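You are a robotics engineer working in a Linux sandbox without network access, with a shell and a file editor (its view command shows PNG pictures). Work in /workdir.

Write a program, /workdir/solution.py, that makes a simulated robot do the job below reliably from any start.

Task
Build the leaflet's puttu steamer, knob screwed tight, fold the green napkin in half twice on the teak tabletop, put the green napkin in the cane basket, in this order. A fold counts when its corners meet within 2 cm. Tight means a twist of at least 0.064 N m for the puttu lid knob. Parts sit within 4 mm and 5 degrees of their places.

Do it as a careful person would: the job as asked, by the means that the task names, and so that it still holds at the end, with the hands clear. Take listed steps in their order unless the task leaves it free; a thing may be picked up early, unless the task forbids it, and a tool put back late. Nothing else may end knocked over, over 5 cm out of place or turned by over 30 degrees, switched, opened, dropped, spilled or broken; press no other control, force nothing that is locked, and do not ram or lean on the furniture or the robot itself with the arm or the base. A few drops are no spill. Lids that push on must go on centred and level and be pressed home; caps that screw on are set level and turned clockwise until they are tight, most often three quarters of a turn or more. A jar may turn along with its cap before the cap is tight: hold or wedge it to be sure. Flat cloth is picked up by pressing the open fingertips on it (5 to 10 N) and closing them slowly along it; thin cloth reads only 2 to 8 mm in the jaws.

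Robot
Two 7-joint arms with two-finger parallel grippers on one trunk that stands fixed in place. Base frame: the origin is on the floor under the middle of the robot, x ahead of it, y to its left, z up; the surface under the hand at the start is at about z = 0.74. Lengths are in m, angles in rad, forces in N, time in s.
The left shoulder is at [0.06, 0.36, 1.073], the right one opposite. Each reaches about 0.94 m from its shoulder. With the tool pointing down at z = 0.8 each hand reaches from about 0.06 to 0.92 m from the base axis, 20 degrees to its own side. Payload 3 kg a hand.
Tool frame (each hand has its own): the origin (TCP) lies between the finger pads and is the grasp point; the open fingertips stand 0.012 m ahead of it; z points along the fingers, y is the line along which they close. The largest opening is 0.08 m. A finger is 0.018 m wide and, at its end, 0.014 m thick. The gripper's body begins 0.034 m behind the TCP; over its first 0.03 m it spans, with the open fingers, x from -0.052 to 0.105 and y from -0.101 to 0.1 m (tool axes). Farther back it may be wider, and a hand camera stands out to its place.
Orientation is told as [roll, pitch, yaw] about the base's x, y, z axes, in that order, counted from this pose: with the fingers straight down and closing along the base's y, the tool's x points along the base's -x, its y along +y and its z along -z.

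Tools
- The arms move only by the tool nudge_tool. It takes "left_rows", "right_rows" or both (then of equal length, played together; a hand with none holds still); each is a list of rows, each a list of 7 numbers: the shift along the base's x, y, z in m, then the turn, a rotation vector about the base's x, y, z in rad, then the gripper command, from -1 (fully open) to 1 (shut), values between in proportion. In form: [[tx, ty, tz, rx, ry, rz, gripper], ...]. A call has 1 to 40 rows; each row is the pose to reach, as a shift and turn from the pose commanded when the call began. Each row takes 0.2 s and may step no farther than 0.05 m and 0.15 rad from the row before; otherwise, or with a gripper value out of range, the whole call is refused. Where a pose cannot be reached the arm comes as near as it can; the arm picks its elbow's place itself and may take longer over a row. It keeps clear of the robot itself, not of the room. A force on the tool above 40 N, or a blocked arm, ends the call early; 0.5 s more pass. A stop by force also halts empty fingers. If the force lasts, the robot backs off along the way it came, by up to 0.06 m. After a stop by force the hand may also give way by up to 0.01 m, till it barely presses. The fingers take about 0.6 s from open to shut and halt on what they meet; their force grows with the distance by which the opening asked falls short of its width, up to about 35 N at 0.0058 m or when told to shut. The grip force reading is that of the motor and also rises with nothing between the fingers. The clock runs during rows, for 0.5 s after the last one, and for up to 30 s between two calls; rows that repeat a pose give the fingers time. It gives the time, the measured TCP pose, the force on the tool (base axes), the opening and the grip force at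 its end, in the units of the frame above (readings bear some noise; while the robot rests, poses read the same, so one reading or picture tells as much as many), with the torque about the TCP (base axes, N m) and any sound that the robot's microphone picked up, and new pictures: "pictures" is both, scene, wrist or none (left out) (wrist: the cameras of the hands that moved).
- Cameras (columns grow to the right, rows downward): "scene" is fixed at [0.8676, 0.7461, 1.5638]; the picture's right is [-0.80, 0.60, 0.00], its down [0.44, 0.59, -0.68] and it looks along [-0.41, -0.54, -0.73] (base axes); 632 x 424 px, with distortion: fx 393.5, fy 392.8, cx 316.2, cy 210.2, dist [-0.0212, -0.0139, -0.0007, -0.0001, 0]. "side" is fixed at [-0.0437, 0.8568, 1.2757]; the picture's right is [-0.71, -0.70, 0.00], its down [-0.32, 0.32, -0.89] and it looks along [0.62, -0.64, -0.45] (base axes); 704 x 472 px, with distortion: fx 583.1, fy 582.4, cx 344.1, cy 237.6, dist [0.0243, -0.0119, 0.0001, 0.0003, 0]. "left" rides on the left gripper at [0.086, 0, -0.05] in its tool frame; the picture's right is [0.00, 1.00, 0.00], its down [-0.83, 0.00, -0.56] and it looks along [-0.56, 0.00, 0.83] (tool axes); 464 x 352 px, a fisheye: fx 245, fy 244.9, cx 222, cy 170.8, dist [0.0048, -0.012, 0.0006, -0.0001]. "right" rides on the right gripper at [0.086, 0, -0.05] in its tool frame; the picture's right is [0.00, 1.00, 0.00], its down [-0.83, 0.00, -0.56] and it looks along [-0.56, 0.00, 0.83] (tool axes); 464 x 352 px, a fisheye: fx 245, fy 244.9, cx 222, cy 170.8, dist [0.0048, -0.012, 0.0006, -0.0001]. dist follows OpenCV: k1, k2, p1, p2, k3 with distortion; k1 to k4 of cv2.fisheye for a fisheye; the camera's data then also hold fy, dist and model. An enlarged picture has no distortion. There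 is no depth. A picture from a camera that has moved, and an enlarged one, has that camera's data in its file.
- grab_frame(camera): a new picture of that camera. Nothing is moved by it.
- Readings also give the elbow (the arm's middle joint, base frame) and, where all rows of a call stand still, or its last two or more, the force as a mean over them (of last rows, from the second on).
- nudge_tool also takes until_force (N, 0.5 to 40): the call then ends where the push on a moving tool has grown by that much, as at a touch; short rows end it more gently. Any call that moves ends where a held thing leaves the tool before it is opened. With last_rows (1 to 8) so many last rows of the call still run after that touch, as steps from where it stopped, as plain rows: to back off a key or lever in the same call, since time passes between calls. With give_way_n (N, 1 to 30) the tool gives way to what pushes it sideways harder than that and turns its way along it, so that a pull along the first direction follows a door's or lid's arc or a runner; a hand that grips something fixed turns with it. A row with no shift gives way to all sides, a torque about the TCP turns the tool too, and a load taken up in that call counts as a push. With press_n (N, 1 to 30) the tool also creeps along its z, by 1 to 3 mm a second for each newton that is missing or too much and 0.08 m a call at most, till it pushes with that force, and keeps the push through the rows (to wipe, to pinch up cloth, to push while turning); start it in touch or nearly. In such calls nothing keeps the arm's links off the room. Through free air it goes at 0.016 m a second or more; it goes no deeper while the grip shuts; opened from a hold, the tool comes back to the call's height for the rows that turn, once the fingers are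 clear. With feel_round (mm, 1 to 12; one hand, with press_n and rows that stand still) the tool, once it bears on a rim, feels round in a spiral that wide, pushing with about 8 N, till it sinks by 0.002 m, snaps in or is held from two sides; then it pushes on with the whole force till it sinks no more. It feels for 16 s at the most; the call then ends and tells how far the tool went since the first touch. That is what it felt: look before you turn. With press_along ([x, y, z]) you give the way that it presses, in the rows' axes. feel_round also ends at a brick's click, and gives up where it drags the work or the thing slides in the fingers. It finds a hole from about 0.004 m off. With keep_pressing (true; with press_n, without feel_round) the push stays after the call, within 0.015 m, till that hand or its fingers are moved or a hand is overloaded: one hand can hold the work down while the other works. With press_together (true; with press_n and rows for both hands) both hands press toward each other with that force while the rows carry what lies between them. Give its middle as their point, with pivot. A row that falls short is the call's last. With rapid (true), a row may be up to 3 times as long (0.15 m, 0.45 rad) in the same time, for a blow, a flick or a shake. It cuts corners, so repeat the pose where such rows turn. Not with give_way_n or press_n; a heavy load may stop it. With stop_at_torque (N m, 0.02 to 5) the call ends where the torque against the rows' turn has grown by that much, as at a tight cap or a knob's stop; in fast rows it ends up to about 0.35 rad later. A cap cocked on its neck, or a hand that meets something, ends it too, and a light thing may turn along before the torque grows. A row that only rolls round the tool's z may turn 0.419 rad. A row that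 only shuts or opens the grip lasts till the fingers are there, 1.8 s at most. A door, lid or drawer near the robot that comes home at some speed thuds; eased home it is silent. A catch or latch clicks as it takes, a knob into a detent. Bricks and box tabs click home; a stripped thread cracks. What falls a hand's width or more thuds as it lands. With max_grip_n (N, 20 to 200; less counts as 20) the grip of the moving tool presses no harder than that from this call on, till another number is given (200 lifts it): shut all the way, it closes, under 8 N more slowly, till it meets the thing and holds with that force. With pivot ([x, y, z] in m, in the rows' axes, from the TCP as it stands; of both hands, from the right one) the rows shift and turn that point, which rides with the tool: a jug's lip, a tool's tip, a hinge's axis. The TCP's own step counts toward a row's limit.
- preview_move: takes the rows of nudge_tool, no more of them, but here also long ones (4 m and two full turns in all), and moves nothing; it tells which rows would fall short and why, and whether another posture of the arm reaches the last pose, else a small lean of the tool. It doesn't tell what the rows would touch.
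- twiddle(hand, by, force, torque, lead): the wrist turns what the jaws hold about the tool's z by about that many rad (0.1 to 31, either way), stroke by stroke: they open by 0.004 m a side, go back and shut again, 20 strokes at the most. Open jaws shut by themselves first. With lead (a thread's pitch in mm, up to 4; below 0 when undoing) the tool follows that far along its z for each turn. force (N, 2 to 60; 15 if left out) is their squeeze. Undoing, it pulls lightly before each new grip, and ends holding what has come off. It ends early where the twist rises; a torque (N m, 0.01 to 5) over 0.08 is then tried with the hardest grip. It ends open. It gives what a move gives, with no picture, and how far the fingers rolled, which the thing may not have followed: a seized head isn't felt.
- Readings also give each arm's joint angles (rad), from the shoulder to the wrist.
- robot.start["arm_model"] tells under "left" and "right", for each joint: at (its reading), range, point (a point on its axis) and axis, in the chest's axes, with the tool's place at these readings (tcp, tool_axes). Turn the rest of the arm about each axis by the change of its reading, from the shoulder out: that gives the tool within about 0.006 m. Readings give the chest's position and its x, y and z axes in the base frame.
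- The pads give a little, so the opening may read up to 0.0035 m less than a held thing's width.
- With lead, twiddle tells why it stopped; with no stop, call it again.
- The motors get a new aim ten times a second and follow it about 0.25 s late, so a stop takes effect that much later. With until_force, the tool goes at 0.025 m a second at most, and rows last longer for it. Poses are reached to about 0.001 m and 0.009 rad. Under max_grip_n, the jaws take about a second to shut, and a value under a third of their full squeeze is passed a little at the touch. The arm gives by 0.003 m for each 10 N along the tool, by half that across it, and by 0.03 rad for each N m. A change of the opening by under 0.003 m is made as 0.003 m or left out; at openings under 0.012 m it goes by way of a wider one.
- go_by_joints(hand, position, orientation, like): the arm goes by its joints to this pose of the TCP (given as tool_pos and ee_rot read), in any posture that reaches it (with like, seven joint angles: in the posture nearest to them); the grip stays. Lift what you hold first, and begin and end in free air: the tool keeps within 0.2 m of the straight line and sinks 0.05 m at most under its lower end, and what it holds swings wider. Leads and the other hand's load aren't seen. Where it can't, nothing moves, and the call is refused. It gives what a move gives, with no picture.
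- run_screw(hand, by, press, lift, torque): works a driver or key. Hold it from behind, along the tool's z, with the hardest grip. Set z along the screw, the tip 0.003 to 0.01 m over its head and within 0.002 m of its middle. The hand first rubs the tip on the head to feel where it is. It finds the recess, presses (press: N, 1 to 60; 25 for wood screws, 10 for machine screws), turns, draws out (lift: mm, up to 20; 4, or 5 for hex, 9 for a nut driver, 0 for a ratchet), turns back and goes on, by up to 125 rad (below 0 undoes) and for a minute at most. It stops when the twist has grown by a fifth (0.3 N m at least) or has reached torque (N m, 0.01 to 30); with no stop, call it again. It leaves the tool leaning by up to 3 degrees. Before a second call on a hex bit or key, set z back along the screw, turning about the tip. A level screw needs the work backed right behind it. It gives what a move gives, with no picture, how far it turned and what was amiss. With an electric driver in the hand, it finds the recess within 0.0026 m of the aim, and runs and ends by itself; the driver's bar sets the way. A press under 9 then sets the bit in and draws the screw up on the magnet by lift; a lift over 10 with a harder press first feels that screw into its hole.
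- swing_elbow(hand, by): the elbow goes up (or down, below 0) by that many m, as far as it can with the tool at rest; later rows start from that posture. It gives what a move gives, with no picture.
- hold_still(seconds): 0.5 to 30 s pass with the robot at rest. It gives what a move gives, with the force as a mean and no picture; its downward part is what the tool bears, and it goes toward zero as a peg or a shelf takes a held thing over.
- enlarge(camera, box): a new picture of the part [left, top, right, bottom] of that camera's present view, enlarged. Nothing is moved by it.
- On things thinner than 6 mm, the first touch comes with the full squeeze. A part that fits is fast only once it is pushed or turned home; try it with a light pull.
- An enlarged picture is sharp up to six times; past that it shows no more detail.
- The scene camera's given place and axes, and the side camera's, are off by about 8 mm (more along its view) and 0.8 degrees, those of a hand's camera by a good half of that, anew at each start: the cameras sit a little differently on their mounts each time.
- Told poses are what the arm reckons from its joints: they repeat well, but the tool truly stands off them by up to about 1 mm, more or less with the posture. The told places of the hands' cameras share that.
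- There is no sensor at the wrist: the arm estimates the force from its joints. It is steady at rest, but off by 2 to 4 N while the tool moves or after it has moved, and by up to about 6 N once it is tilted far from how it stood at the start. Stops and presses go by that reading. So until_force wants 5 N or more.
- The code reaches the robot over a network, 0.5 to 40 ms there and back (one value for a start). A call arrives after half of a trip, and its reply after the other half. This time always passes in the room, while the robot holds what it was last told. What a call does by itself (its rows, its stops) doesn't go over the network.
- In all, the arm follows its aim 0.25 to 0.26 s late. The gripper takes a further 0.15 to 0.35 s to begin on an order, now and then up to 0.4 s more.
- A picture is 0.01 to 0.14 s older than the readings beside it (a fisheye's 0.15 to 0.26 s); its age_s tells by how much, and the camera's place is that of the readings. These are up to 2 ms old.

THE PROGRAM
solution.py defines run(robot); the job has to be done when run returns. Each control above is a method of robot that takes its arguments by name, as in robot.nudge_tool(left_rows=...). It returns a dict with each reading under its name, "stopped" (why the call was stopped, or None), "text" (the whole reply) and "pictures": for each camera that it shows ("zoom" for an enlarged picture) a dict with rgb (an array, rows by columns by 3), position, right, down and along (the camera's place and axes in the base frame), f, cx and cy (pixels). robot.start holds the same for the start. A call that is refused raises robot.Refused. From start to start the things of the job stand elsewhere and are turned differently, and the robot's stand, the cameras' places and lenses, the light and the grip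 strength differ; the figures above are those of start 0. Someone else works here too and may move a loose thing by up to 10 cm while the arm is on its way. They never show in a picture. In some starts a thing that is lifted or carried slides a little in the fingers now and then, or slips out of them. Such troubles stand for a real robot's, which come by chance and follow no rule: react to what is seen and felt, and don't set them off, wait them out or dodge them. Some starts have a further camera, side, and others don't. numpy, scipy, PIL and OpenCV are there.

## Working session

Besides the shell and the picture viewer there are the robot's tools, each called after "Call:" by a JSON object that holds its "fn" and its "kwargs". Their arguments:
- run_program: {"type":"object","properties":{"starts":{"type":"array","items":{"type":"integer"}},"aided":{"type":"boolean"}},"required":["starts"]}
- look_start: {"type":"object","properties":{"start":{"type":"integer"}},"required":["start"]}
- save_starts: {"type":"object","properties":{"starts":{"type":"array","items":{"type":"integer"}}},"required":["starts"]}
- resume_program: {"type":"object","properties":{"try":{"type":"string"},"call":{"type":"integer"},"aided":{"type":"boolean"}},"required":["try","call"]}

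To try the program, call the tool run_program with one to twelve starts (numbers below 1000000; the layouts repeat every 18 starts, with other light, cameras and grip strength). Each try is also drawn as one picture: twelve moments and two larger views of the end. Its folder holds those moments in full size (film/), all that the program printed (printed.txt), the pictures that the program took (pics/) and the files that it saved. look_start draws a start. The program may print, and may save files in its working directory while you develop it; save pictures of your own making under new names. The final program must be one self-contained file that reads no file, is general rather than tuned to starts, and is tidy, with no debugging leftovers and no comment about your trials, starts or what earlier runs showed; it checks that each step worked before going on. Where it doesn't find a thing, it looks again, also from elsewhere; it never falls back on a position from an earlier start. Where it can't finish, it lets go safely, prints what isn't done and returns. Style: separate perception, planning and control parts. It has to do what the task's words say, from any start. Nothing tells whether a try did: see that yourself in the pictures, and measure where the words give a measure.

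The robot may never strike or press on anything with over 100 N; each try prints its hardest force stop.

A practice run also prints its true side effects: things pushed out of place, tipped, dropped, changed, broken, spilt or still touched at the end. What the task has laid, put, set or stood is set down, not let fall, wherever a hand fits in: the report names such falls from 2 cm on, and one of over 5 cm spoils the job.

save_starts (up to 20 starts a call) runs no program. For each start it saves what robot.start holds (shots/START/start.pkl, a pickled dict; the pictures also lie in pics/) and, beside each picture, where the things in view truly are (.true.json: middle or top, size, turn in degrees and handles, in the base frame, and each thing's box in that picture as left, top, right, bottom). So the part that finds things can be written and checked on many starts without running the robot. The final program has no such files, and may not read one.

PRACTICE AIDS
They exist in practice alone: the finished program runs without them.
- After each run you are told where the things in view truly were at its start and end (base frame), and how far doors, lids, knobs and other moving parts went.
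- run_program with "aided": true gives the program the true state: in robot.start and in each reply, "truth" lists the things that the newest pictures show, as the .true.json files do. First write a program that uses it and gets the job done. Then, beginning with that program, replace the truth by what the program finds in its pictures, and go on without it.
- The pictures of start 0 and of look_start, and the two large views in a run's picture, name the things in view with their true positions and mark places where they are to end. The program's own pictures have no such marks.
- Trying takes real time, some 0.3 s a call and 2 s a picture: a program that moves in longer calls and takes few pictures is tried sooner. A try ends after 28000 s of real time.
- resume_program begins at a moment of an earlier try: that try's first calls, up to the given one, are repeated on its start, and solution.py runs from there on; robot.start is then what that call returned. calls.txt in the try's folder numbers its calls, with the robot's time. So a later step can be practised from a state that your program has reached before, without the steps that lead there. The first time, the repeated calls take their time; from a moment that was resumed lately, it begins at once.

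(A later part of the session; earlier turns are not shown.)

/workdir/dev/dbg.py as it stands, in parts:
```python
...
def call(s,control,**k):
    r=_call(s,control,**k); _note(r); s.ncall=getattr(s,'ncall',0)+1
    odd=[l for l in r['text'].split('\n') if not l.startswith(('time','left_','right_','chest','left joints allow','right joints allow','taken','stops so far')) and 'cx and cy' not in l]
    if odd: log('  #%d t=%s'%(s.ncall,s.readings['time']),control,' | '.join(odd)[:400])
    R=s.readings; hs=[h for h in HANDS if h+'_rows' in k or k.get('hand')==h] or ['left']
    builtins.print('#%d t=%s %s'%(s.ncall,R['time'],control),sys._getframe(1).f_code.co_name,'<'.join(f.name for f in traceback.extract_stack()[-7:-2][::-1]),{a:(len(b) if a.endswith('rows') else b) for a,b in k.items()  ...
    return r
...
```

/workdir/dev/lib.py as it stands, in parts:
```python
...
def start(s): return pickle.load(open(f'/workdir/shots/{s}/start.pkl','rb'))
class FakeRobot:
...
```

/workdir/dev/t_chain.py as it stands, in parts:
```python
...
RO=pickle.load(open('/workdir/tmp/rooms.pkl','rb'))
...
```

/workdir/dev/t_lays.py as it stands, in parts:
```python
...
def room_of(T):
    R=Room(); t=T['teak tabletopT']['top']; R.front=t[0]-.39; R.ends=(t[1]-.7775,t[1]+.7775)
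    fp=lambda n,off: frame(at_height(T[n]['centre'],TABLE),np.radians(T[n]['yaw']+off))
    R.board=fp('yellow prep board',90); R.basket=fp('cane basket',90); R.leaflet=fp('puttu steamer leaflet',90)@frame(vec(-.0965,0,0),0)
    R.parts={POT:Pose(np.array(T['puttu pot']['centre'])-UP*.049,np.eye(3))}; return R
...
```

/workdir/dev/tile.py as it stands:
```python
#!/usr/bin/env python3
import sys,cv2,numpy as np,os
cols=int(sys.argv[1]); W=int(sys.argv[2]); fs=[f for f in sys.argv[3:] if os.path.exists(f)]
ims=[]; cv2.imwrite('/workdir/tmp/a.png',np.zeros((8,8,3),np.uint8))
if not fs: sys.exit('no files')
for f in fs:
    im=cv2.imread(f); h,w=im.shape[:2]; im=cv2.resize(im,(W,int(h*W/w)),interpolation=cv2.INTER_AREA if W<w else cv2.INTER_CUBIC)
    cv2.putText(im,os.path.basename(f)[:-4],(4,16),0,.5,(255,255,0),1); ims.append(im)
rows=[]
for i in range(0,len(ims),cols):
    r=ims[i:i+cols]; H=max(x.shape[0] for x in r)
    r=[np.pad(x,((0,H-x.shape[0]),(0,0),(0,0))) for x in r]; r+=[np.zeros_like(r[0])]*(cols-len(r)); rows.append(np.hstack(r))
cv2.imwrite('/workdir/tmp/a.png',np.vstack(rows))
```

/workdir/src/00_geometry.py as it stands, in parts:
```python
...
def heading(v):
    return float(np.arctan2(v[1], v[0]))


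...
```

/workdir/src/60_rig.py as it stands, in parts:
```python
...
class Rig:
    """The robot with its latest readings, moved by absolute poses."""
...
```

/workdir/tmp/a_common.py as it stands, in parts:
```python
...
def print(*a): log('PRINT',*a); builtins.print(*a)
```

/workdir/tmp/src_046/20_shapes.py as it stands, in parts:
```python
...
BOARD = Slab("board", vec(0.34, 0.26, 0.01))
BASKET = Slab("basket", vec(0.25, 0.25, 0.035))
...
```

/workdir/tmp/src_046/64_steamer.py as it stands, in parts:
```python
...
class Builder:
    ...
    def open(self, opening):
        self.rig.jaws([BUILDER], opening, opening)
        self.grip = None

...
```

View /workdir/tmp/a.png

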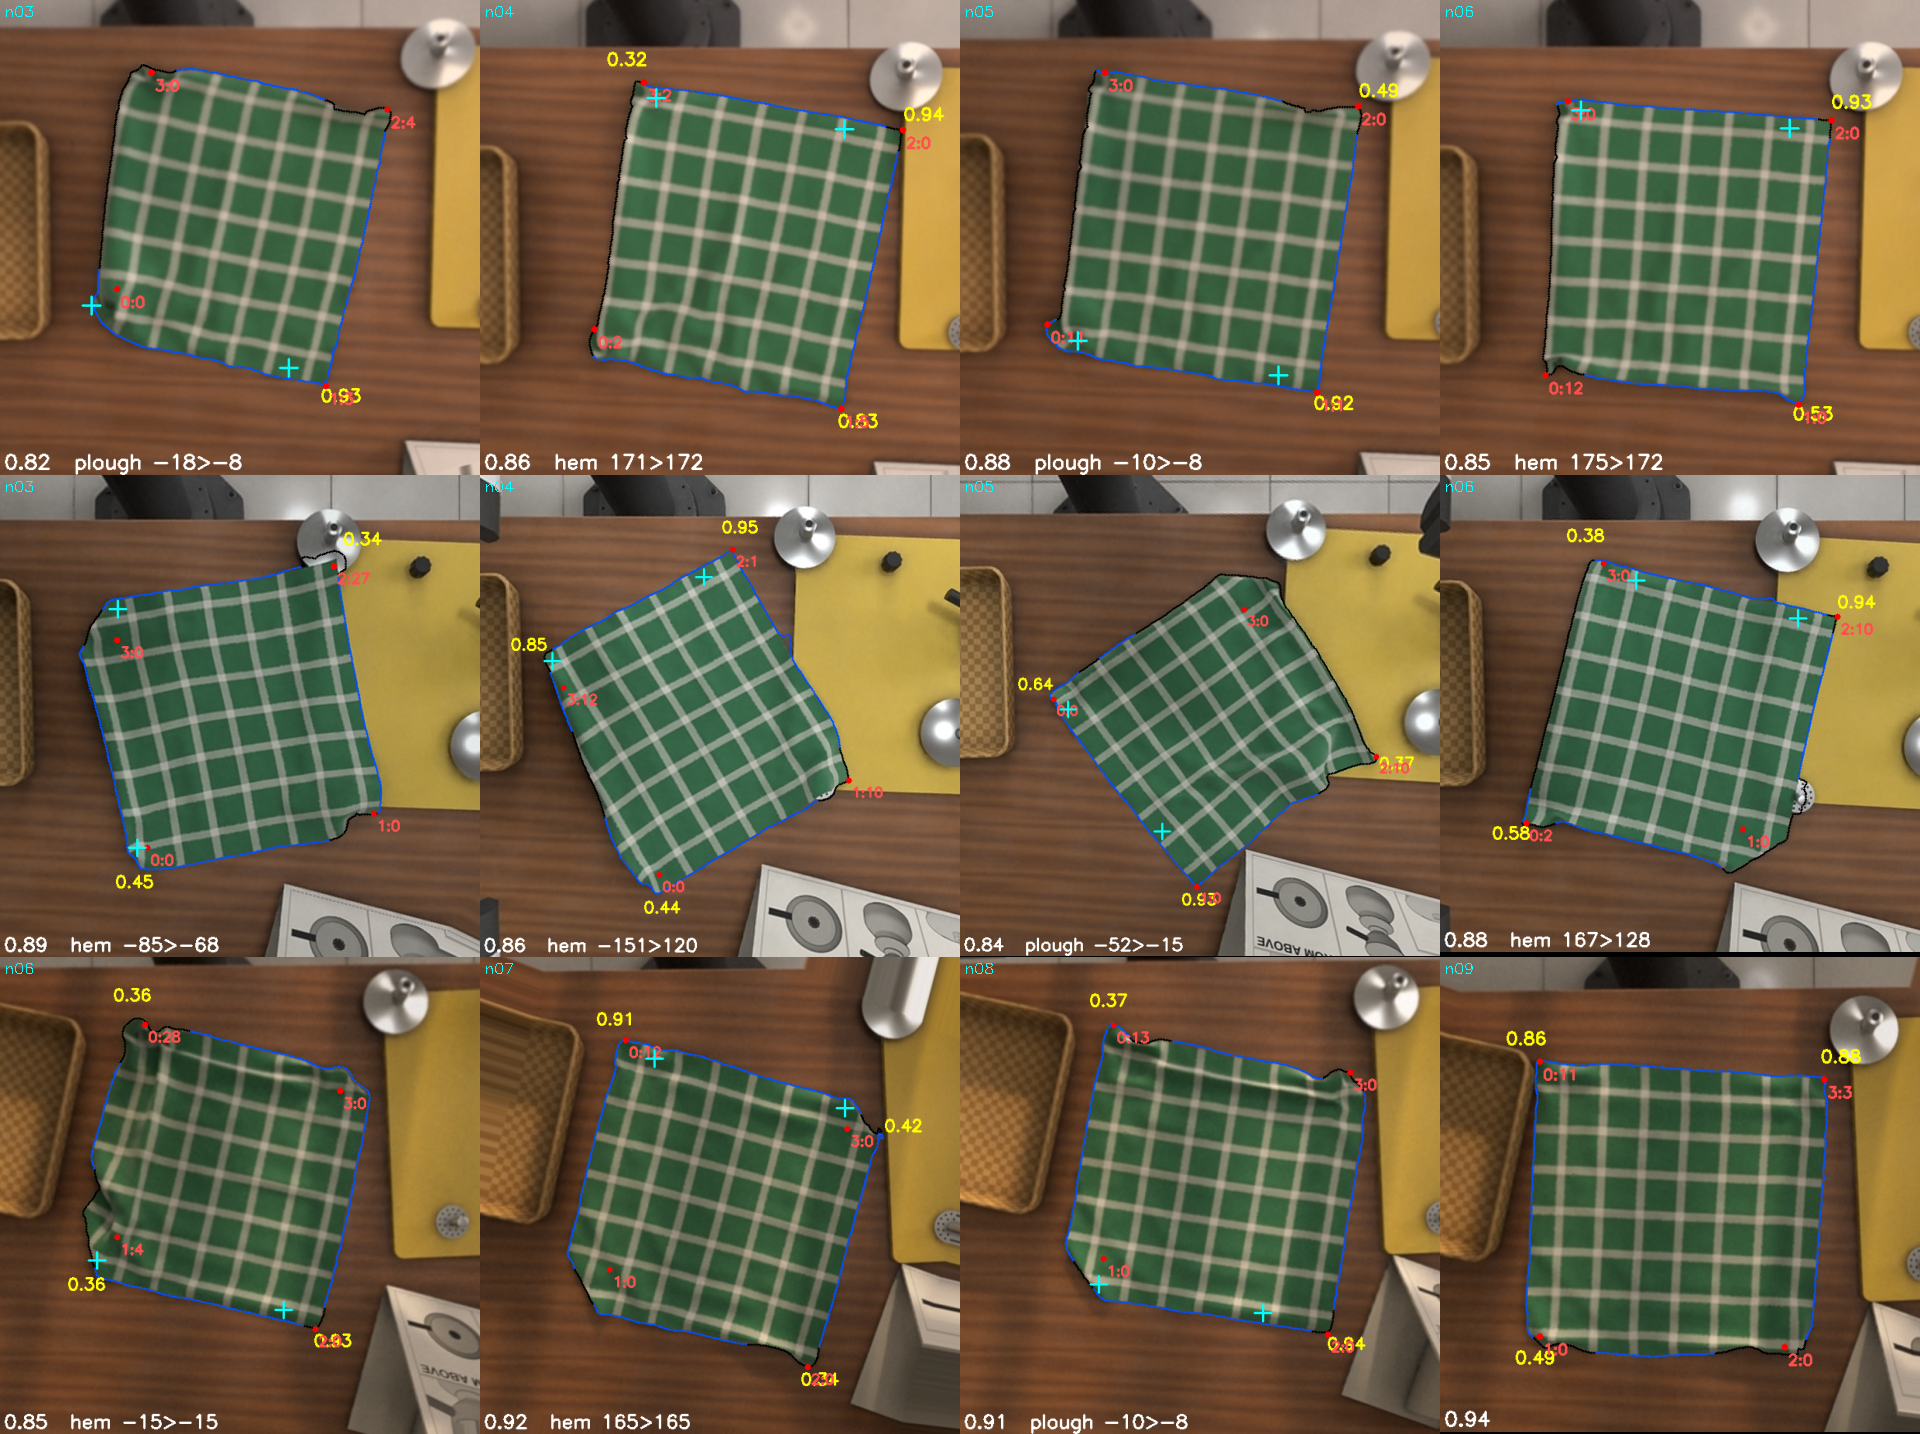

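```bash
cd /workdir && cat src/00_geometry.py src/40_kinematics.py; sed -n 1,125p src/24_room.py; cat dev/t_chain.py
```

```text
"""Build the puttu steamer, fold the green napkin twice and lay it in the cane basket.

The file has three parts: perception (pictures to places), planning (places to
hand poses) and control (hand poses to robot calls, each step checked).
"""
import contextlib
import functools
import itertools
import re
from dataclasses import dataclass, field, replace

import cv2
import numpy as np
from scipy import ndimage
from scipy.spatial import cKDTree
from scipy.spatial.transform import Rotation

HANDS = ("left", "right")
UP = np.array([0.0, 0.0, 1.0])
FINGERS_DOWN = np.diag([-1.0, 1.0, -1.0])
FULL_OPENING = 0.08
FINGERTIP = 0.012


class StepFailed(Exception):
    """A step could not be carried out or did not pass its check."""


def other(hand):
    return "right" if hand == "left" else "left"


def vec(*values):
    return np.array(values, dtype=float)


def norm(v):
    return np.linalg.norm(v, axis=-1)


def unit(v):
    v = np.asarray(v, dtype=float)
    return v / np.maximum(norm(v), 1e-12)[..., None]


def level(v):
    """The horizontal part of a vector."""
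    return vec(v[0], v[1], 0.0)


def at_height(p, z):
    return vec(p[0], p[1], z)


def heading(v):
    return float(np.arctan2(v[1], v[0]))


def toward(angle):
    return vec(np.cos(angle), np.sin(angle), 0.0)


def wrap(angle):
    return (angle + np.pi) % (2 * np.pi) - np.pi


def angle_between(a, b):
    return float(np.arccos(np.clip(unit(a) @ unit(b), -1.0, 1.0)))


def frame(origin, angle):
    """The level pose whose x axis has the given heading."""
    return Pose(origin, turn(UP * angle))


def turn(rotation_vector):
    return Rotation.from_rotvec(rotation_vector).as_matrix()


def turn_vector(matrix):
    return Rotation.from_matrix(matrix).as_rotvec()


def turn_onto(a, b):
    """The smallest rotation that takes direction a to direction b."""
    axis = np.cross(a, b)
    if norm(axis) < 1e-9:
        axis = np.cross(a, vec(0.6, 0.48, 0.64))
    return turn(unit(axis) * angle_between(a, b))


def pointing_down(yaw=0.0, lean=(0.0, 0.0)):
    """Tool axes with the fingers down, turned by yaw; the fingertips swing toward lean (rad)."""
    return turn(vec(lean[1], -lean[0], 0.0)) @ turn(UP * yaw) @ FINGERS_DOWN


@dataclass(frozen=True)
class Pose:
    p: np.ndarray
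    R: np.ndarray

    def __matmul__(self, local):
        if isinstance(local, Pose):
            return Pose(self.p + self.R @ local.p, self.R @ local.R)
        return self.p + np.asarray(local) @ self.R.T

    def inverse(self):
        return Pose(-self.R.T @ self.p, self.R.T)

    def shifted(self, shift):
        return Pose(self.p + shift, self.R)

    def raised(self, height):
        return self.shifted(UP * height)

    def nudged(self, change):
        """Shifted by change[:3] and turned about its own origin by change[3:]."""
        return Pose(self.p + change[:3], turn(change[3:]) @ self.R)

    def blend(self, goal, share):
        return self.nudged(share * np.r_[goal.p - self.p, turn_vector(goal.R @ self.R.T)])

    @property
    def axis(self):
        return self.R[:, 2]


# ---------------------------------------------------------------------------
# Planning: reach
# ---------------------------------------------------------------------------

class ArmModel:
    """Forward and inverse kinematics of one arm, for many poses at once."""

    def __init__(self, model, chest):
        self.reference = np.array(model["at"])
        self.low, self.high = np.array(model["range"]).T
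        self.points = chest @ np.array(model["point"])
        self.axes = unit(np.array(model["axis"]) @ chest.R.T)
        self.tool = chest @ Pose(np.array(model["tcp"]), Rotation.from_matrix(np.array(model["tool_axes"]).T).as_matrix())
        self.shoulder = self.points[0]
        self.handed = np.sign(self.axes[0, 2])

    def azimuth(self, point):
        return heading(point - self.shoulder)

    def forward(self, joints):
        """Tool places, tool axes, and the joints' points and axes for rows of joint angles."""
        count = len(joints)
        R, p = np.tile(np.eye(3), (count, 1, 1)), np.zeros((count, 3))
        points, axes = np.empty((count, 7, 3)), np.empty((count, 7, 3))
        for j in range(7):
            points[:, j], axes[:, j] = R @ self.points[j] + p, R @ self.axes[j]
            R = R @ turn(np.outer(joints[:, j] - self.reference[j], self.axes[j]))
            p = points[:, j] - R @ self.points[j]
        return R @ self.tool.p + p, R @ self.tool.R, points, axes

    def solve(self, poses):
        """Elbow-up joint angles for the poses, and how far each keeps from the joints' ends (rad)."""
        goal_p, goal_R = np.array([q.p for q in poses]), np.array([q.R for q in poses])
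        wrist = goal_p - 0.2 * goal_R[:, :, 2] - self.shoulder
        azimuth = np.arctan2(wrist[:, 1], wrist[:, 0])
        yaw = np.arctan2(-goal_R[:, 1, 0] - goal_R[:, 0, 1], goal_R[:, 1, 1] - goal_R[:, 0, 0])
        middle = (self.low + self.high) / 2
        joints = np.tile(vec(0, 0.4, 0, 2.0, 0, 0.75, 0), (len(poses), 1))
        joints[:, 0] = self.handed * azimuth
        joints[:, 6] = middle[6] + wrap(self.handed * (azimuth - yaw) - middle[6])
        for step in range(30):
            p, R, points, axes = self.forward(joints)
            error = np.c_[goal_p - p, 0.3 * turn_vector(goal_R @ R.transpose(0, 2, 1))]
            J = np.concatenate([np.cross(axes, p[:, None] - points), 0.3 * axes], axis=2)
            J[:, 2] *= 0.0 if step < 22 else 0.5
            change = (J @ np.linalg.solve(J.transpose(0, 2, 1) @ J + 3e-4 * np.eye(6), error[..., None]))[..., 0]
            change *= np.minimum(1.0, 0.4 / np.maximum(np.abs(change).max(axis=1), 1e-9))[:, None]
            joints = np.clip(joints + change, self.low, self.high)
        room = np.minimum(joints - self.low, self.high - joints)
        room[:, 3] = np.minimum(self.high[3] - joints[:, 3], (joints[:, 3] - 0.55) / 2)
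        return joints, np.where(norm(error) < 0.002, room.min(axis=1), -norm(error))

    def yaw(self, joints):
        """About how far the tool is turned round the vertical, counting whole turns."""
        return self.handed * (joints[..., 0] - joints[..., 6])


# ---------------------------------------------------------------------------
# Perception: the table and what stands on it
# ---------------------------------------------------------------------------

@dataclass
class Room:
    """The table's front edge (x), its ends (y), and where the things on it are. Walls rise at its back and its right end."""
    front: float = 0.24
    ends: tuple = (-0.56, 1.0)
    board: Pose = None
    basket: Pose = None
    leaflet: Pose = None
    napkin: np.ndarray = field(default_factory=lambda: np.empty((0, 3)))
    parts: dict = field(default_factory=dict)

    def on_board(self, points, margin=0.0):
        return np.zeros(points.shape[:-1], bool) if self.board is None else BOARD.covers(self.board.inverse() @ points, margin)

    def in_basket(self, points, margin=0.0):
        return np.zeros(points.shape[:-1], bool) if self.basket is None else BASKET.covers(self.basket.inverse() @ points, margin)

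    def floor(self, points):
        """The height of what a thing would stand on."""
        return TABLE + BOARD.size[2] * self.on_board(points) + BASKET_FLOOR * self.in_basket(points)

    def near_board_edge(self, point, distance):
        return bool(self.on_board(point, distance) and not self.on_board(point, -distance))

    def rise(self, point):
        return point[2] - self.floor(point)

    def to_walls(self, points):
        """The distance to the nearest of the walls and the shelf."""
        x, y, z = np.moveaxis(points, -1, 0)
        return np.min([self.front + TABLE_DEPTH - x, y - self.ends[0], np.maximum(self.front + SHELF_SETBACK - x, SHELF_UNDERSIDE - z)], axis=0)

    def leaflet_points(self):
        x, y = (grid.ravel() for grid in np.meshgrid(np.linspace(0, 1, 45), np.linspace(-0.5, 0.5, 36)))
        return self.leaflet @ np.c_[LEAFLET_DEPTH * x, LEAFLET_WIDTH * y, LEAFLET_HEIGHT * (1 - np.abs(2 * x - 1))]

    def obstacles(self, without=()):
        """Points on everything that stands up from the table."""
        clouds = [pose @ part.surface for part, pose in self.parts.items() if part not in without] + [np.empty((0, 3))]
        if self.basket is not None:
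            clouds.append(self.basket @ subdivided(BASKET.corners, 0.006)[0])
        if self.leaflet is not None:
            clouds.append(self.leaflet_points())
        return np.concatenate(clouds)

    def is_open_table(self, points, margin=0.0):
        """Whether the points lie over the table and before the leaflet."""
        inside = (points[..., 0] > self.front + margin) & (points[..., 1] > self.ends[0] + margin) & (points[..., 1] < self.ends[1] - margin)
        if self.leaflet is None:
            return inside
        local = self.leaflet.inverse() @ points
        return inside & ((local[..., 0] < -margin) | (np.abs(local[..., 1]) > LEAFLET_WIDTH / 2 + margin))


def colour_cast(view):
    """How far the camera shows the teak, which fills most of the picture, off its true colour."""
    colours = view.raw_colours[(view.hidden == 0) & (view.raw_colours[..., WARMTH] > LEAST_WARMTH)]
    return (np.median(colours, axis=0) - TEAK) * (0, 1, 1)


def whole_table(view, height=TABLE):
    return Plan(view, (0.1, -1.0), (1.1, 1.1), height, 0.002)


def find_slab(slab, view, least, most):
    """The pose of the board or the basket: the patch of warm colour with a yellowness between least and most."""
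    plan = whole_table(view, TABLE + slab.size[2])
    yellowness = cv2.GaussianBlur(plan.yellowness, (0, 0), 1.5)
    mask = plan.seen & (plan.warmth > LEAST_WARMTH) & (least < yellowness) & (yellowness < most)
    mask = largest_patch(plan.morph(plan.morph(mask, cv2.MORPH_OPEN, 0.014), cv2.MORPH_CLOSE, 0.02))
    if mask.sum() * plan.step ** 2 < 0.35 * slab.size[0] * slab.size[1]:
        raise StepFailed(f"the {slab.name} is not in sight")
    pose = bounding_rectangle(plan.outline(mask))[0]
    return fit({slab: Pose(at_height(pose.p, TABLE), pose.R)}, [view], (0.03, 0.02, 0.012, 0.008, 0.005))[slab]


def find_board(view):
    return find_slab(BOARD, view, 0.34, 2.0)


def find_basket(view):
    return find_slab(BASKET, view, 0.09, 0.34)


def find_leaflet(plan, front, ends):
    """The middle of the leaflet's front foot, with x toward its back."""
    x, y = plan.grid[..., 0], plan.grid[..., 1]
    pale = plan.seen & (plan.warmth < LEAST_WARMTH) & (plan.yellowness < 0.2)
    pale &= (x > front + 0.3) & (x < front + 0.7) & (y > ends[0]) & (y < ends[1] - 0.02)
    mask = largest_patch(plan.morph(pale, cv2.MORPH_OPEN, 0.03))
    if mask.sum() * plan.step ** 2 < 0.012:
        return None
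    hull = cv2.convexHull((1000 * plan.outline(mask)[:, :2]).astype(np.float32))
    corners = np.pad(cv2.approxPolyDP(hull, 8, True)[:, 0] / 1000, ((0, 0), (0, 1)), constant_values=TABLE)
    feet = [(a, b) for a, b in zip(corners, np.roll(corners, 1, axis=0)) if unit(b - a)[1] > 0.9]
    if not feet:
        return None
    first, last = max(feet, key=lambda foot: norm(foot[1] - foot[0]))
    foot = Pose(first, turn(UP * (heading(last - first) - np.pi / 2)))
    local = foot.inverse() @ plan.grid[plan.morph(pale, cv2.MORPH_OPEN, 0.006) & plan.morph(mask, cv2.MORPH_DILATE, 0.06)]
    ends = local[local[:, 0] < 0.012, 1]
    inner_end = ends.min() + LEAFLET_WIDTH / 2 if abs(first[1]) < abs(last[1]) else ends.max() - LEAFLET_WIDTH / 2
    return Pose(foot @ vec(0, inner_end, 0), foot.R)


def find_room(view):
    plan = whole_table(view)
    top = largest_patch(plan.morph(plan.seen & (plan.warmth > 0.8 * LEAST_WARMTH), cv2.MORPH_OPEN, 0.01))
    if top.mean() < 0.1:
        raise StepFailed("the table is not in sight")
    columns = top.sum(axis=0) * plan.step > 0.1
    front = plan.low[0] + plan.step * np.percentile(top.argmax(axis=0)[columns], 30)
    ends = tuple(plan.grid[0, columns, 1][[0, -1]])
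    return Room(front, ends, find_board(view), find_basket(view), find_leaflet(plan, front, ends))


# ---------------------------------------------------------------------------
# Perception: finding the steamer's parts
# ---------------------------------------------------------------------------

GOOD_MATCH, LEAST_MATCH = 0.5, 0.33
# ideal planning chain per layout
exec(open('/workdir/dev/t_lays.py').read().split("if __name__")[0])
def rooms():
    out={}
    for f in sorted(glob.glob('/workdir/runs/04[2-9]_start*/')+glob.glob('/workdir/runs/03[9]_start*/')):
        k=int(f.split('start')[1][:-1])%18
        for g in sorted(glob.glob(f+'*.vw'))[::-1]:
            if k in out: break
            T=pickle.load(open(g,'rb'))['truth']
            if all(n in T for n in('teak tabletopT','yellow prep board','cane basket','puttu steamer leaflet','puttu pot')): out[k]=T
    return out
if not os.path.exists('/workdir/tmp/rooms.pkl'): pickle.dump(rooms(),open('/workdir/tmp/rooms.pkl','wb'))
RO=pickle.load(open('/workdir/tmp/rooms.pkl','rb'))
class ISheet:
    def __init__(s,f,faults=(0,0,0,0)): s.frame=f; s.faults=np.array(faults,bool)
    def place(s,c): return s.frame@np.insert(np.array(c,float),2,0,axis=-1)
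    def shortfall(s,c): return np.zeros(len(c))+.003
class INap:
    def __init__(s,end,l,w):
        t=np.linspace(0,1,40,endpoint=False)[:,None]; c=np.array([(.02,-w/2,0),(.02,w/2,0),(.02-l,w/2,0),(.02-l,-w/2,0)])
        s.outline=end@np.concatenate([c[i]+t*(c[(i+1)%4]-c[i]) for i in range(4)])
    corners_round=Napkin.corners_round
D=lambda q:np.degrees(heading(q.R[:,0]))
def show(tag,C,R):
    if C is None: return tag+' NONE'
    return '%s %.0f>%.0f(%.2f,%.2f)%s m%.1f e%.1f'%(tag,D(C.hang.edge),D(C.lay.end),C.lay.end.p[0]-R.front,C.lay.end.p[1],'P'*C.lay.plough,C.lay.merit,pick_eases(C.space,[C.hang],C.sides)[0])
def after_hem(C): return ISheet(C.lay.end@frame(vec(.013-HALF,0,0),0),(1,1,0,0))
def one(k):
    T=RO[k]; R=room_of(T); arms=Rig(FakeRobot(0)).arms; R.parts={}; site=building_site(Space(arms,R)) if 0 else None
    R.parts={POT:Pose(at_height(R.board.p+vec(.0,.25,0),TABLE),np.eye(3))}; S=Space(arms,R)
    lane=(R.basket.p[1]+R.board.p[1])/2; out=['%2d X0 %.3f lane %.2f w %.2f:'%(k,R.front,lane,R.board.p[1]-R.basket.p[1]-.255)]
    h=hang_between(vec(R.front+.12,lane-.125,0),vec(R.front+.12,lane+.125,0),HEM_HANG_LENGTH,NAPKIN_SIDE)
    C=plan_relaying(S,[h]); out.append(show('hem',C,R))
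    for n in range(2):
        if C is None: break
        sh=after_hem(C); t=time.time(); F=plan_first_fold(S,sh); line=['\n     '+show('f1',F,R)+' %.0fs'%(time.time()-t)]
        if F:
            t=time.time(); F2=plan_second_fold(S,INap(F.lay.end,HALF-.005,NAPKIN_SIDE),F.lay.end,[]); line.append(show('f2',F2,R)+(' sp%.1f dr%.2f %.0fs'%(F2.hang.splay,F2.lay.run,time.time()-t) if F2 else ''))
            if F2:
                St=plan_stowing(S,INap(along(F2.fold,-.02),HALF+.003,HALF-.005),F2.fold); line.append(show('st',St,R)+(' sp%.1f %s'%(St.hang.splay,list(St.sides)) if St else ''))
        C=plan_smoothing(S,sh,[replace(C.hang,edge=C.lay.end)]); line.append('|| '+show('hem',C,R)); out+=line
    return ' '.join(out)
if __name__=='__main__':
    import multiprocessing as mp
    ks=[int(a) for a in sys.argv[1:]] or sorted(RO)
    for r in mp.Pool(2).imap(one,ks): print(r,flush=True)
```

```bash
cd /workdir && sed -n 1,30p dev/t_lays.py; grep -n "BASKET\b\|BASKET =\|BOARD =\|BASKET_FLOOR" src/20_shapes.py; cat > tmp/lay.py <<'EOF'
exec(open('/workdir/dev/t_chain.py').read().split("def one")[0])
fig=[]
for k in sorted(RO):
    T=RO[k]; R=room_of(T); b=R.basket@BASKET.corners; o=R.board@BOARD.corners
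    print('%2d X0 %.3f'%(k,R.front),'basket c (%.2f,%.2f) yaw %4.0f near %.3f left %.3f'%(R.basket.p[0]-R.front,R.basket.p[1],(np.degrees(heading(R.basket.R[:,0]))+45)%90-45,b[:,0].min()-R.front,b[:,1].max()),'board yaw %3.0f right %.3f near %.3f'%((np.degrees(heading(R.board.R[:,0]))+45)%90-45,o[:,1].min(),o[:,0].min()-R.front),'lane %.3f'%(o[:,1].min()-b[:,1].max()),'leaflet (%.2f,%.2f) %3.0f'%(R.leaflet.p[0]-R.front,R.leaflet.p[1],np.degrees(heading(R.leaflet.R[:,0]))),'wall %.2f'%R.ends[0], T['cane basket'].get('size'))
a=Rig(FakeRobot(0)).arms['right']; print(a.low,a.high); print(a.points,a.axes)
EOF
python3 tmp/lay.py
```

```text
exec(open('/workdir/dev/lib.py').read())
def room_of(T):
    R=Room(); t=T['teak tabletopT']['top']; R.front=t[0]-.39; R.ends=(t[1]-.7775,t[1]+.7775)
    fp=lambda n,off: frame(at_height(T[n]['centre'],TABLE),np.radians(T[n]['yaw']+off))
    R.board=fp('yellow prep board',90); R.basket=fp('cane basket',90); R.leaflet=fp('puttu steamer leaflet',90)@frame(vec(-.0965,0,0),0)
    R.parts={POT:Pose(np.array(T['puttu pot']['centre'])-UP*.049,np.eye(3))}; return R
def nap(v,R):
    c=np.array(v.truth['green napkin']['corners']+v.truth['green napkin']['own_corners'])
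    return Napkin(Plan(v,c.min(0)-.09,c.max(0)+.09,TABLE+.002),R.front)
src=open('/workdir/dev/dbg.py').read(); exec(src[src.index('def draw_nap'):src.index('def restore')])
if __name__=='__main__':
  os.makedirs('/workdir/tmp/pl',exist_ok=True); os.system('rm -f /workdir/tmp/pl/*')
  for n,f in enumerate(sys.argv[1:]):
    v=vload(f); R=room_of(v.truth); N=nap(v,R); S=Space(Rig(FakeRobot(0)).arms,R); t=time.time(); D=lambda q:np.degrees(heading(q.R[:,0]))
    try:
        if N.is_folded(2): C=plan_stowing(S,N,bounding_rectangle(N.outline)[0])
        elif N.is_folded(1): C=plan_second_fold(S,N)
        elif N.is_folded(0):
            sh=Sheet(N); C=(plan_smoothing(S,sh,[]) or plan_spreading(S,N,[])) if sh.faults.any() else plan_first_fold(S,sh)
            print('   faults',sh.faults*1)
        else: C=plan_spreading(S,N,[])
        if C is None: print(f,"NONE"); continue
        H=C.hang; kind='plough' if C.lay.plough else 'stow' if H.pinned else 'fold' if H.length<.2 else 'one' if not H.span else 'thru' if H.slack>.041 else 'hem'
        print(f[9:],'%.2f'%N.share,kind,'span %.3f widest %.3f'%(H.span,C.widest_span()),'pick %.0f'%D(H.edge),C.lay.end.p[:2]-[R.front,0],'%.0f merit %.1f'%(D(C.lay.end),C.lay.merit),'%.1fs'%(time.time()-t),flush=True)
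        im=draw_nap(N,v,v.truth,list(H.points)); cv2.putText(im,'%s %.0f>%.0f'%(kind,D(H.edge),D(C.lay.end)),(90,im.shape[0]-8),0,.8,(255,255,255),2); cv2.imwrite('/workdir/tmp/pl/%02d.png'%n,im)
    except StepFailed as e: print(f,e)
140:BOARD = Slab("board", vec(0.34, 0.26, 0.01))
141:BASKET = Slab("basket", vec(0.25, 0.25, 0.035))
142:BASKET_FLOOR = 0.005
 0 X0 0.295 basket c (0.19,-0.31) yaw   -7 near 0.051 left -0.170 board yaw   2 right 0.225 near 0.028 lane 0.395 leaflet (0.46,0.38)  15 wall -0.77 [0.25, 0.25, 0.035]
 1 X0 0.345 basket c (0.17,-0.17) yaw   13 near 0.016 left -0.015 board yaw  -1 right 0.404 near 0.026 lane 0.419 leaflet (0.47,0.62)  14 wall -0.57 [0.25, 0.25, 0.035]
 2 X0 0.345 basket c (0.21,-0.25) yaw  -11 near 0.059 left -0.106 board yaw  -3 right 0.253 near 0.022 lane 0.360 leaflet (0.50,0.43)  -4 wall -0.72 [0.25, 0.25, 0.035]
 3 X0 0.295 basket c (0.23,-0.28) yaw    6 near 0.098 left -0.146 board yaw   0 right 0.271 near 0.016 lane 0.417 leaflet (0.50,0.45)  16 wall -0.72 [0.25, 0.25, 0.035]
 4 X0 0.245 basket c (0.17,-0.27) yaw   13 near 0.022 left -0.120 board yaw   1 right 0.304 near 0.019 lane 0.424 leaflet (0.44,0.51)  -7 wall -0.67 [0.25, 0.25, 0.035]
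 5 X0 0.395 basket c (0.26,-0.13) yaw  -17 near 0.100 left 0.024 board yaw   1 right 0.385 near 0.013 lane 0.361 leaflet (0.41,0.60)  -5 wall -0.62 [0.25, 0.25, 0.035]
 6 X0 0.295 basket c (0.19,-0.30) yaw    4 near 0.054 left -0.165 board yaw  -4 right 0.208 near 0.010 lane 0.373 leaflet (0.42,0.42)   0 wall -0.77 [0.25, 0.25, 0.035]
 7 X0 0.345 basket c (0.18,-0.09) yaw   10 near 0.032 left 0.059 board yaw   2 right 0.427 near 0.017 lane 0.368 leaflet (0.42,0.63)   0 wall -0.57 [0.25, 0.25, 0.035]
 8 X0 0.345 basket c (0.17,-0.17) yaw    4 near 0.041 left -0.036 board yaw  -1 right 0.363 near 0.018 lane 0.399 leaflet (0.49,0.57)  -2 wall -0.62 [0.25, 0.25, 0.035]
 9 X0 0.345 basket c (0.19,-0.24) yaw    2 near 0.058 left -0.111 board yaw   4 right 0.313 near 0.022 lane 0.424 leaflet (0.49,0.49)  -6 wall -0.67 [0.25, 0.25, 0.035]
10 X0 0.295 basket c (0.15,-0.14) yaw   -8 near 0.008 left 0.006 board yaw   1 right 0.435 near 0.028 lane 0.429 leaflet (0.49,0.61) -15 wall -0.57 [0.25, 0.25, 0.035]
11 X0 0.345 basket c (0.21,-0.13) yaw    1 near 0.081 left -0.004 board yaw  -2 right 0.346 near 0.019 lane 0.350 leaflet (0.43,0.55)   0 wall -0.62 [0.25, 0.25, 0.035]
12 X0 0.245 basket c (0.19,-0.33) yaw    0 near 0.061 left -0.202 board yaw   0 right 0.272 near 0.030 lane 0.474 leaflet (0.46,0.43)   9 wall -0.72 [0.25, 0.25, 0.035]
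13 X0 0.295 basket c (0.17,-0.22) yaw  -13 near 0.024 left -0.067 board yaw   2 right 0.305 near 0.027 lane 0.372 leaflet (0.46,0.51) -16 wall -0.67 [0.25, 0.25, 0.035]
14 X0 0.345 basket c (0.25,-0.15) yaw    1 near 0.119 left -0.026 board yaw  -2 right 0.427 near 0.018 lane 0.453 leaflet (0.43,0.63)   0 wall -0.57 [0.25, 0.25, 0.035]
15 X0 0.245 basket c (0.20,-0.16) yaw   32 near 0.024 left 0.015 board yaw  10 right 0.349 near 0.011 lane 0.334 leaflet (0.49,0.58)  -3 wall -0.62 [0.25, 0.25, 0.035]
16 X0 0.295 basket c (0.21,-0.27) yaw    3 near 0.076 left -0.135 board yaw   2 right 0.320 near 0.020 lane 0.455 leaflet (0.43,0.49)   3 wall -0.67 [0.25, 0.25, 0.035]
17 X0 0.245 basket c (0.17,-0.22) yaw    1 near 0.043 left -0.090 board yaw   0 right 0.372 near 0.030 lane 0.462 leaflet (0.42,0.58)   3 wall -0.62 [0.25, 0.25, 0.035]
[-2.8623 -1.7279 -2.8623  0.1047 -2.8623 -0.576  -3.6477] [2.8623 1.7279 2.8623 3.0369 2.8623 3.1241 2.0769]
[[ 0.0602 -0.3599  1.073 ]
 [ 0.0602 -0.3599  1.073 ]
 [ 0.0961 -0.3484  1.3867]
 [ 0.1715 -0.3163  1.3769]
 [ 0.5252 -0.1653  1.2968]
 [ 0.5252 -0.1653  1.2968]
 [ 0.6059 -0.1307  1.1896]] [[ 0.      0.      1.    ]
 [-0.3046  0.9525  0.    ]
 [ 0.1137  0.0363  0.9929]
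 [-0.3905  0.9205  0.011 ]
 [ 0.8399  0.3611 -0.4052]
 [-0.395   0.9187  0.0001]
 [-0.0014 -0.0005 -1.    ]]
```

View /workdir/start0/pics/000_scene.png

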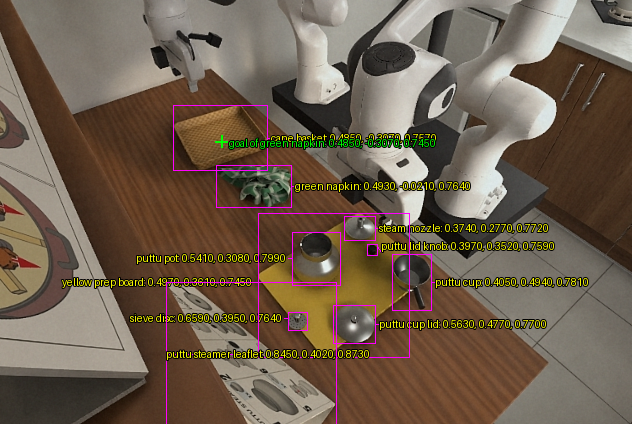

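```bash
cd /workdir && ls shots | head -30; python3 dev/tile.py 2 800 shots/4/pics/*scene.png shots/12/pics/*scene.png shots/4/pics/*side.png start0/pics/000_side.png 2>&1 | tail -1; cat dev/lib.py | head -60
```

```text
0
1
10
11
12
13
14
15
16
17
2
3
4
5
6
7
8
9
import glob,os,pickle,json,time,sys
exec(''.join(open(f).read() for f in sorted(glob.glob('/workdir/src/*.py'))))
np.set_printoptions(precision=4,suppress=True,linewidth=170)
def start(s): return pickle.load(open(f'/workdir/shots/{s}/start.pkl','rb'))
class FakeRobot:
    Refused=Exception
    def __init__(s,n): s.start=start(n)
def load(f,mount=None):
    p=pickle.load(open(f,'rb')); v=View(p,Pose(*p['tool']),p.get('opening',.08),mount or Mount()); v.truth={t['name']+('T' if 'top' in t else ''):t for t in p.get('truth') or []}; return v
NAMES={POT:'puttu pot',NOZZLE:'steam nozzle',CUP:'puttu cup',SIEVE:'sieve disc',LID:'puttu cup lid',KNOB:'puttu lid knob'}
def middle(part,pose): return pose@vec(.0245*(part is CUP),0,part.height/2)
def draw(v,poses,k=2):
    im=cv2.resize(v.rgb[:,:,::-1],None,fx=k,fy=k,interpolation=cv2.INTER_CUBIC)
    for m,q in poses.items():
        e=Edges(m,q,v,.001)
        for u,a in zip(v.project(q@e.points),e.agreement): cv2.circle(im,tuple(np.round((u+.5)*k-.5).astype(int)),1,(0,int(255*a),int(255*(1-a))),-1)
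    return im
def vload(f):
    d=pickle.load(open(f,'rb')); v=View.__new__(View); v.mount=Mount(d.pop('error'),d.pop('cast'))
    for k,x in d.items(): setattr(v,k,Pose(*x) if k in('told','tool') else x)
    v.told=Pose(v.tool@CAMERA_MOUNT,v.told.R)
    return v
```

View /workdir/tmp/a.png

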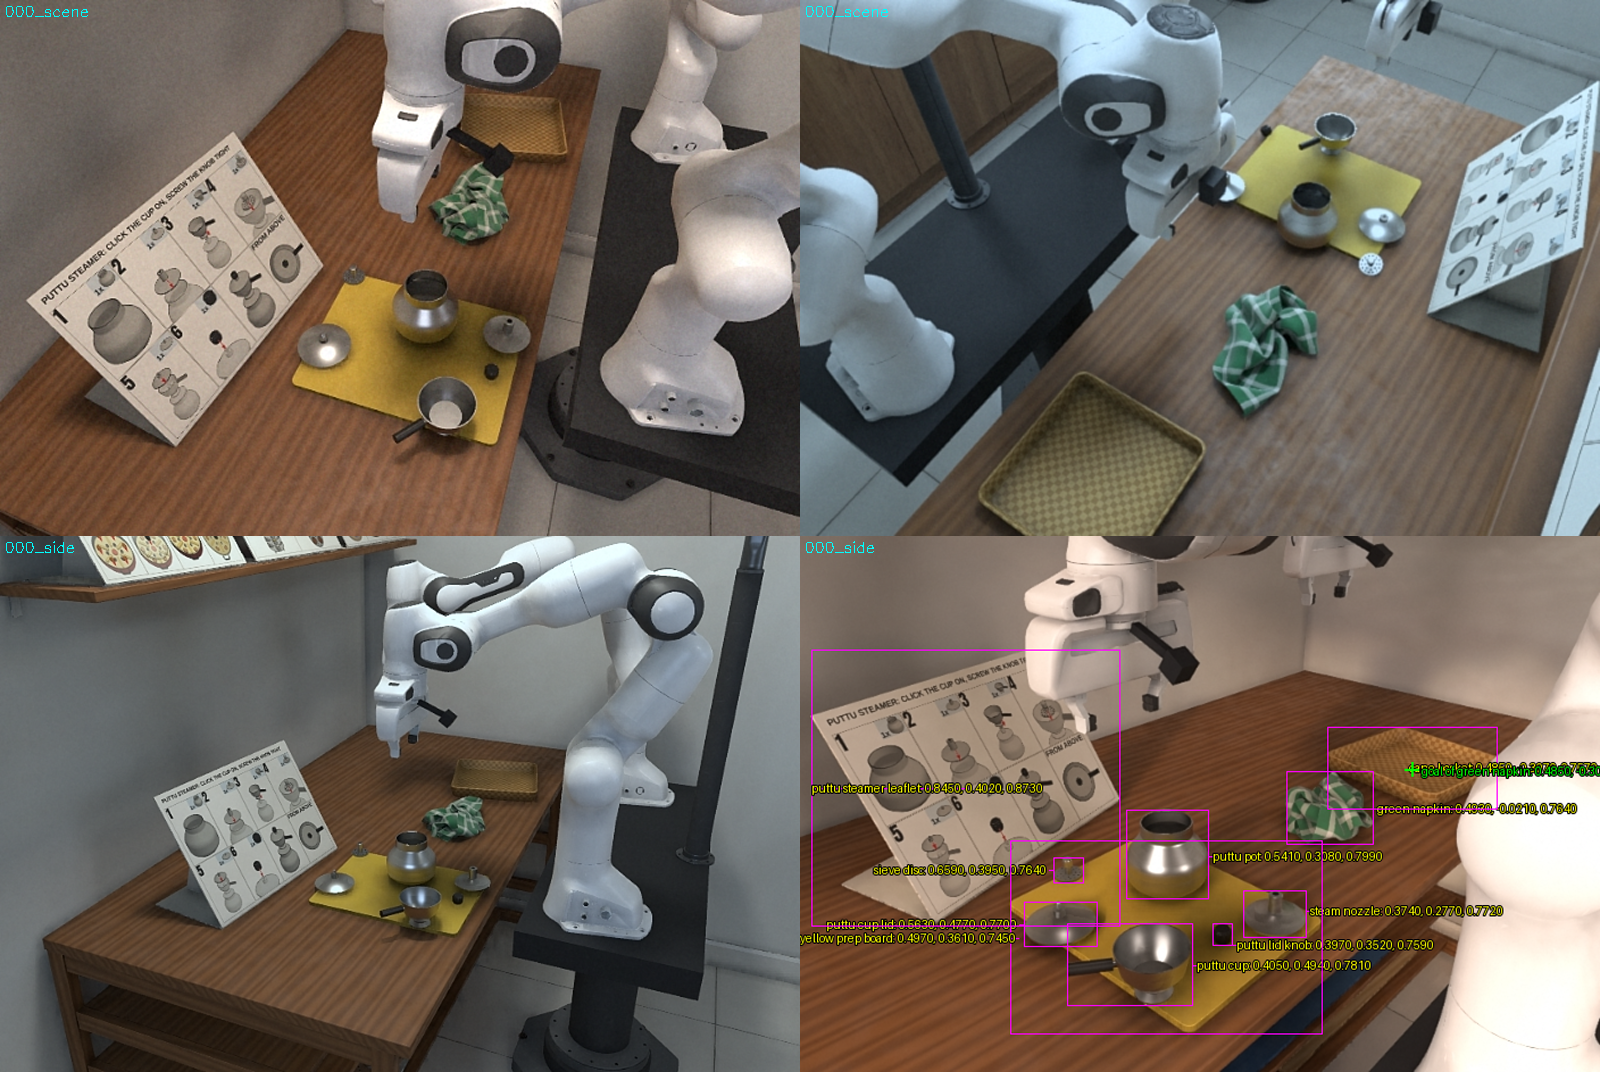

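```bash
cd /workdir && cat > tmp/slab.py <<'EOF'
exec(open('/workdir/dev/lib.py').read())
ims=[]
for s,f in ((4,'scene'),(12,'scene'),(17,'scene'),(15,'scene')):
    c=start(s)['pictures'][f]; A=np.array([c['right'],c['down'],c['along']])
    x,y=np.meshgrid(np.arange(-.15,.35,.001),np.arange(-.55,.55,.001),indexing='ij'); P=np.dstack([x,y,0*x+.74]).reshape(-1,3)
    K=np.array([[c['f'],0,c['cx']],[0,c.get('fy',c['f']),c['cy']],[0,0,1]]); u=cv2.projectPoints((P-c['position'])@A.T,np.zeros(3),np.zeros(3),K,np.array(c['dist']))[0].reshape(*x.shape,2).astype(np.float32)
    im=cv2.remap(c['rgb'][:,:,::-1].copy(),u[...,0],u[...,1],cv2.INTER_LINEAR); im=(255*(im/255.)**.6).astype(np.uint8)
    for X in(.1,.145,.195,.245): im[int((X+.15)*1000),::12]=(0,0,255); cv2.putText(im,str(X),(0,int((X+.15)*1000)),0,.5,(0,0,255))
    ims.append(im[200:])
cv2.imwrite('/workdir/tmp/a.png',np.vstack(ims))
EOF
python3 tmp/slab.py
```

```text
(no output)
```

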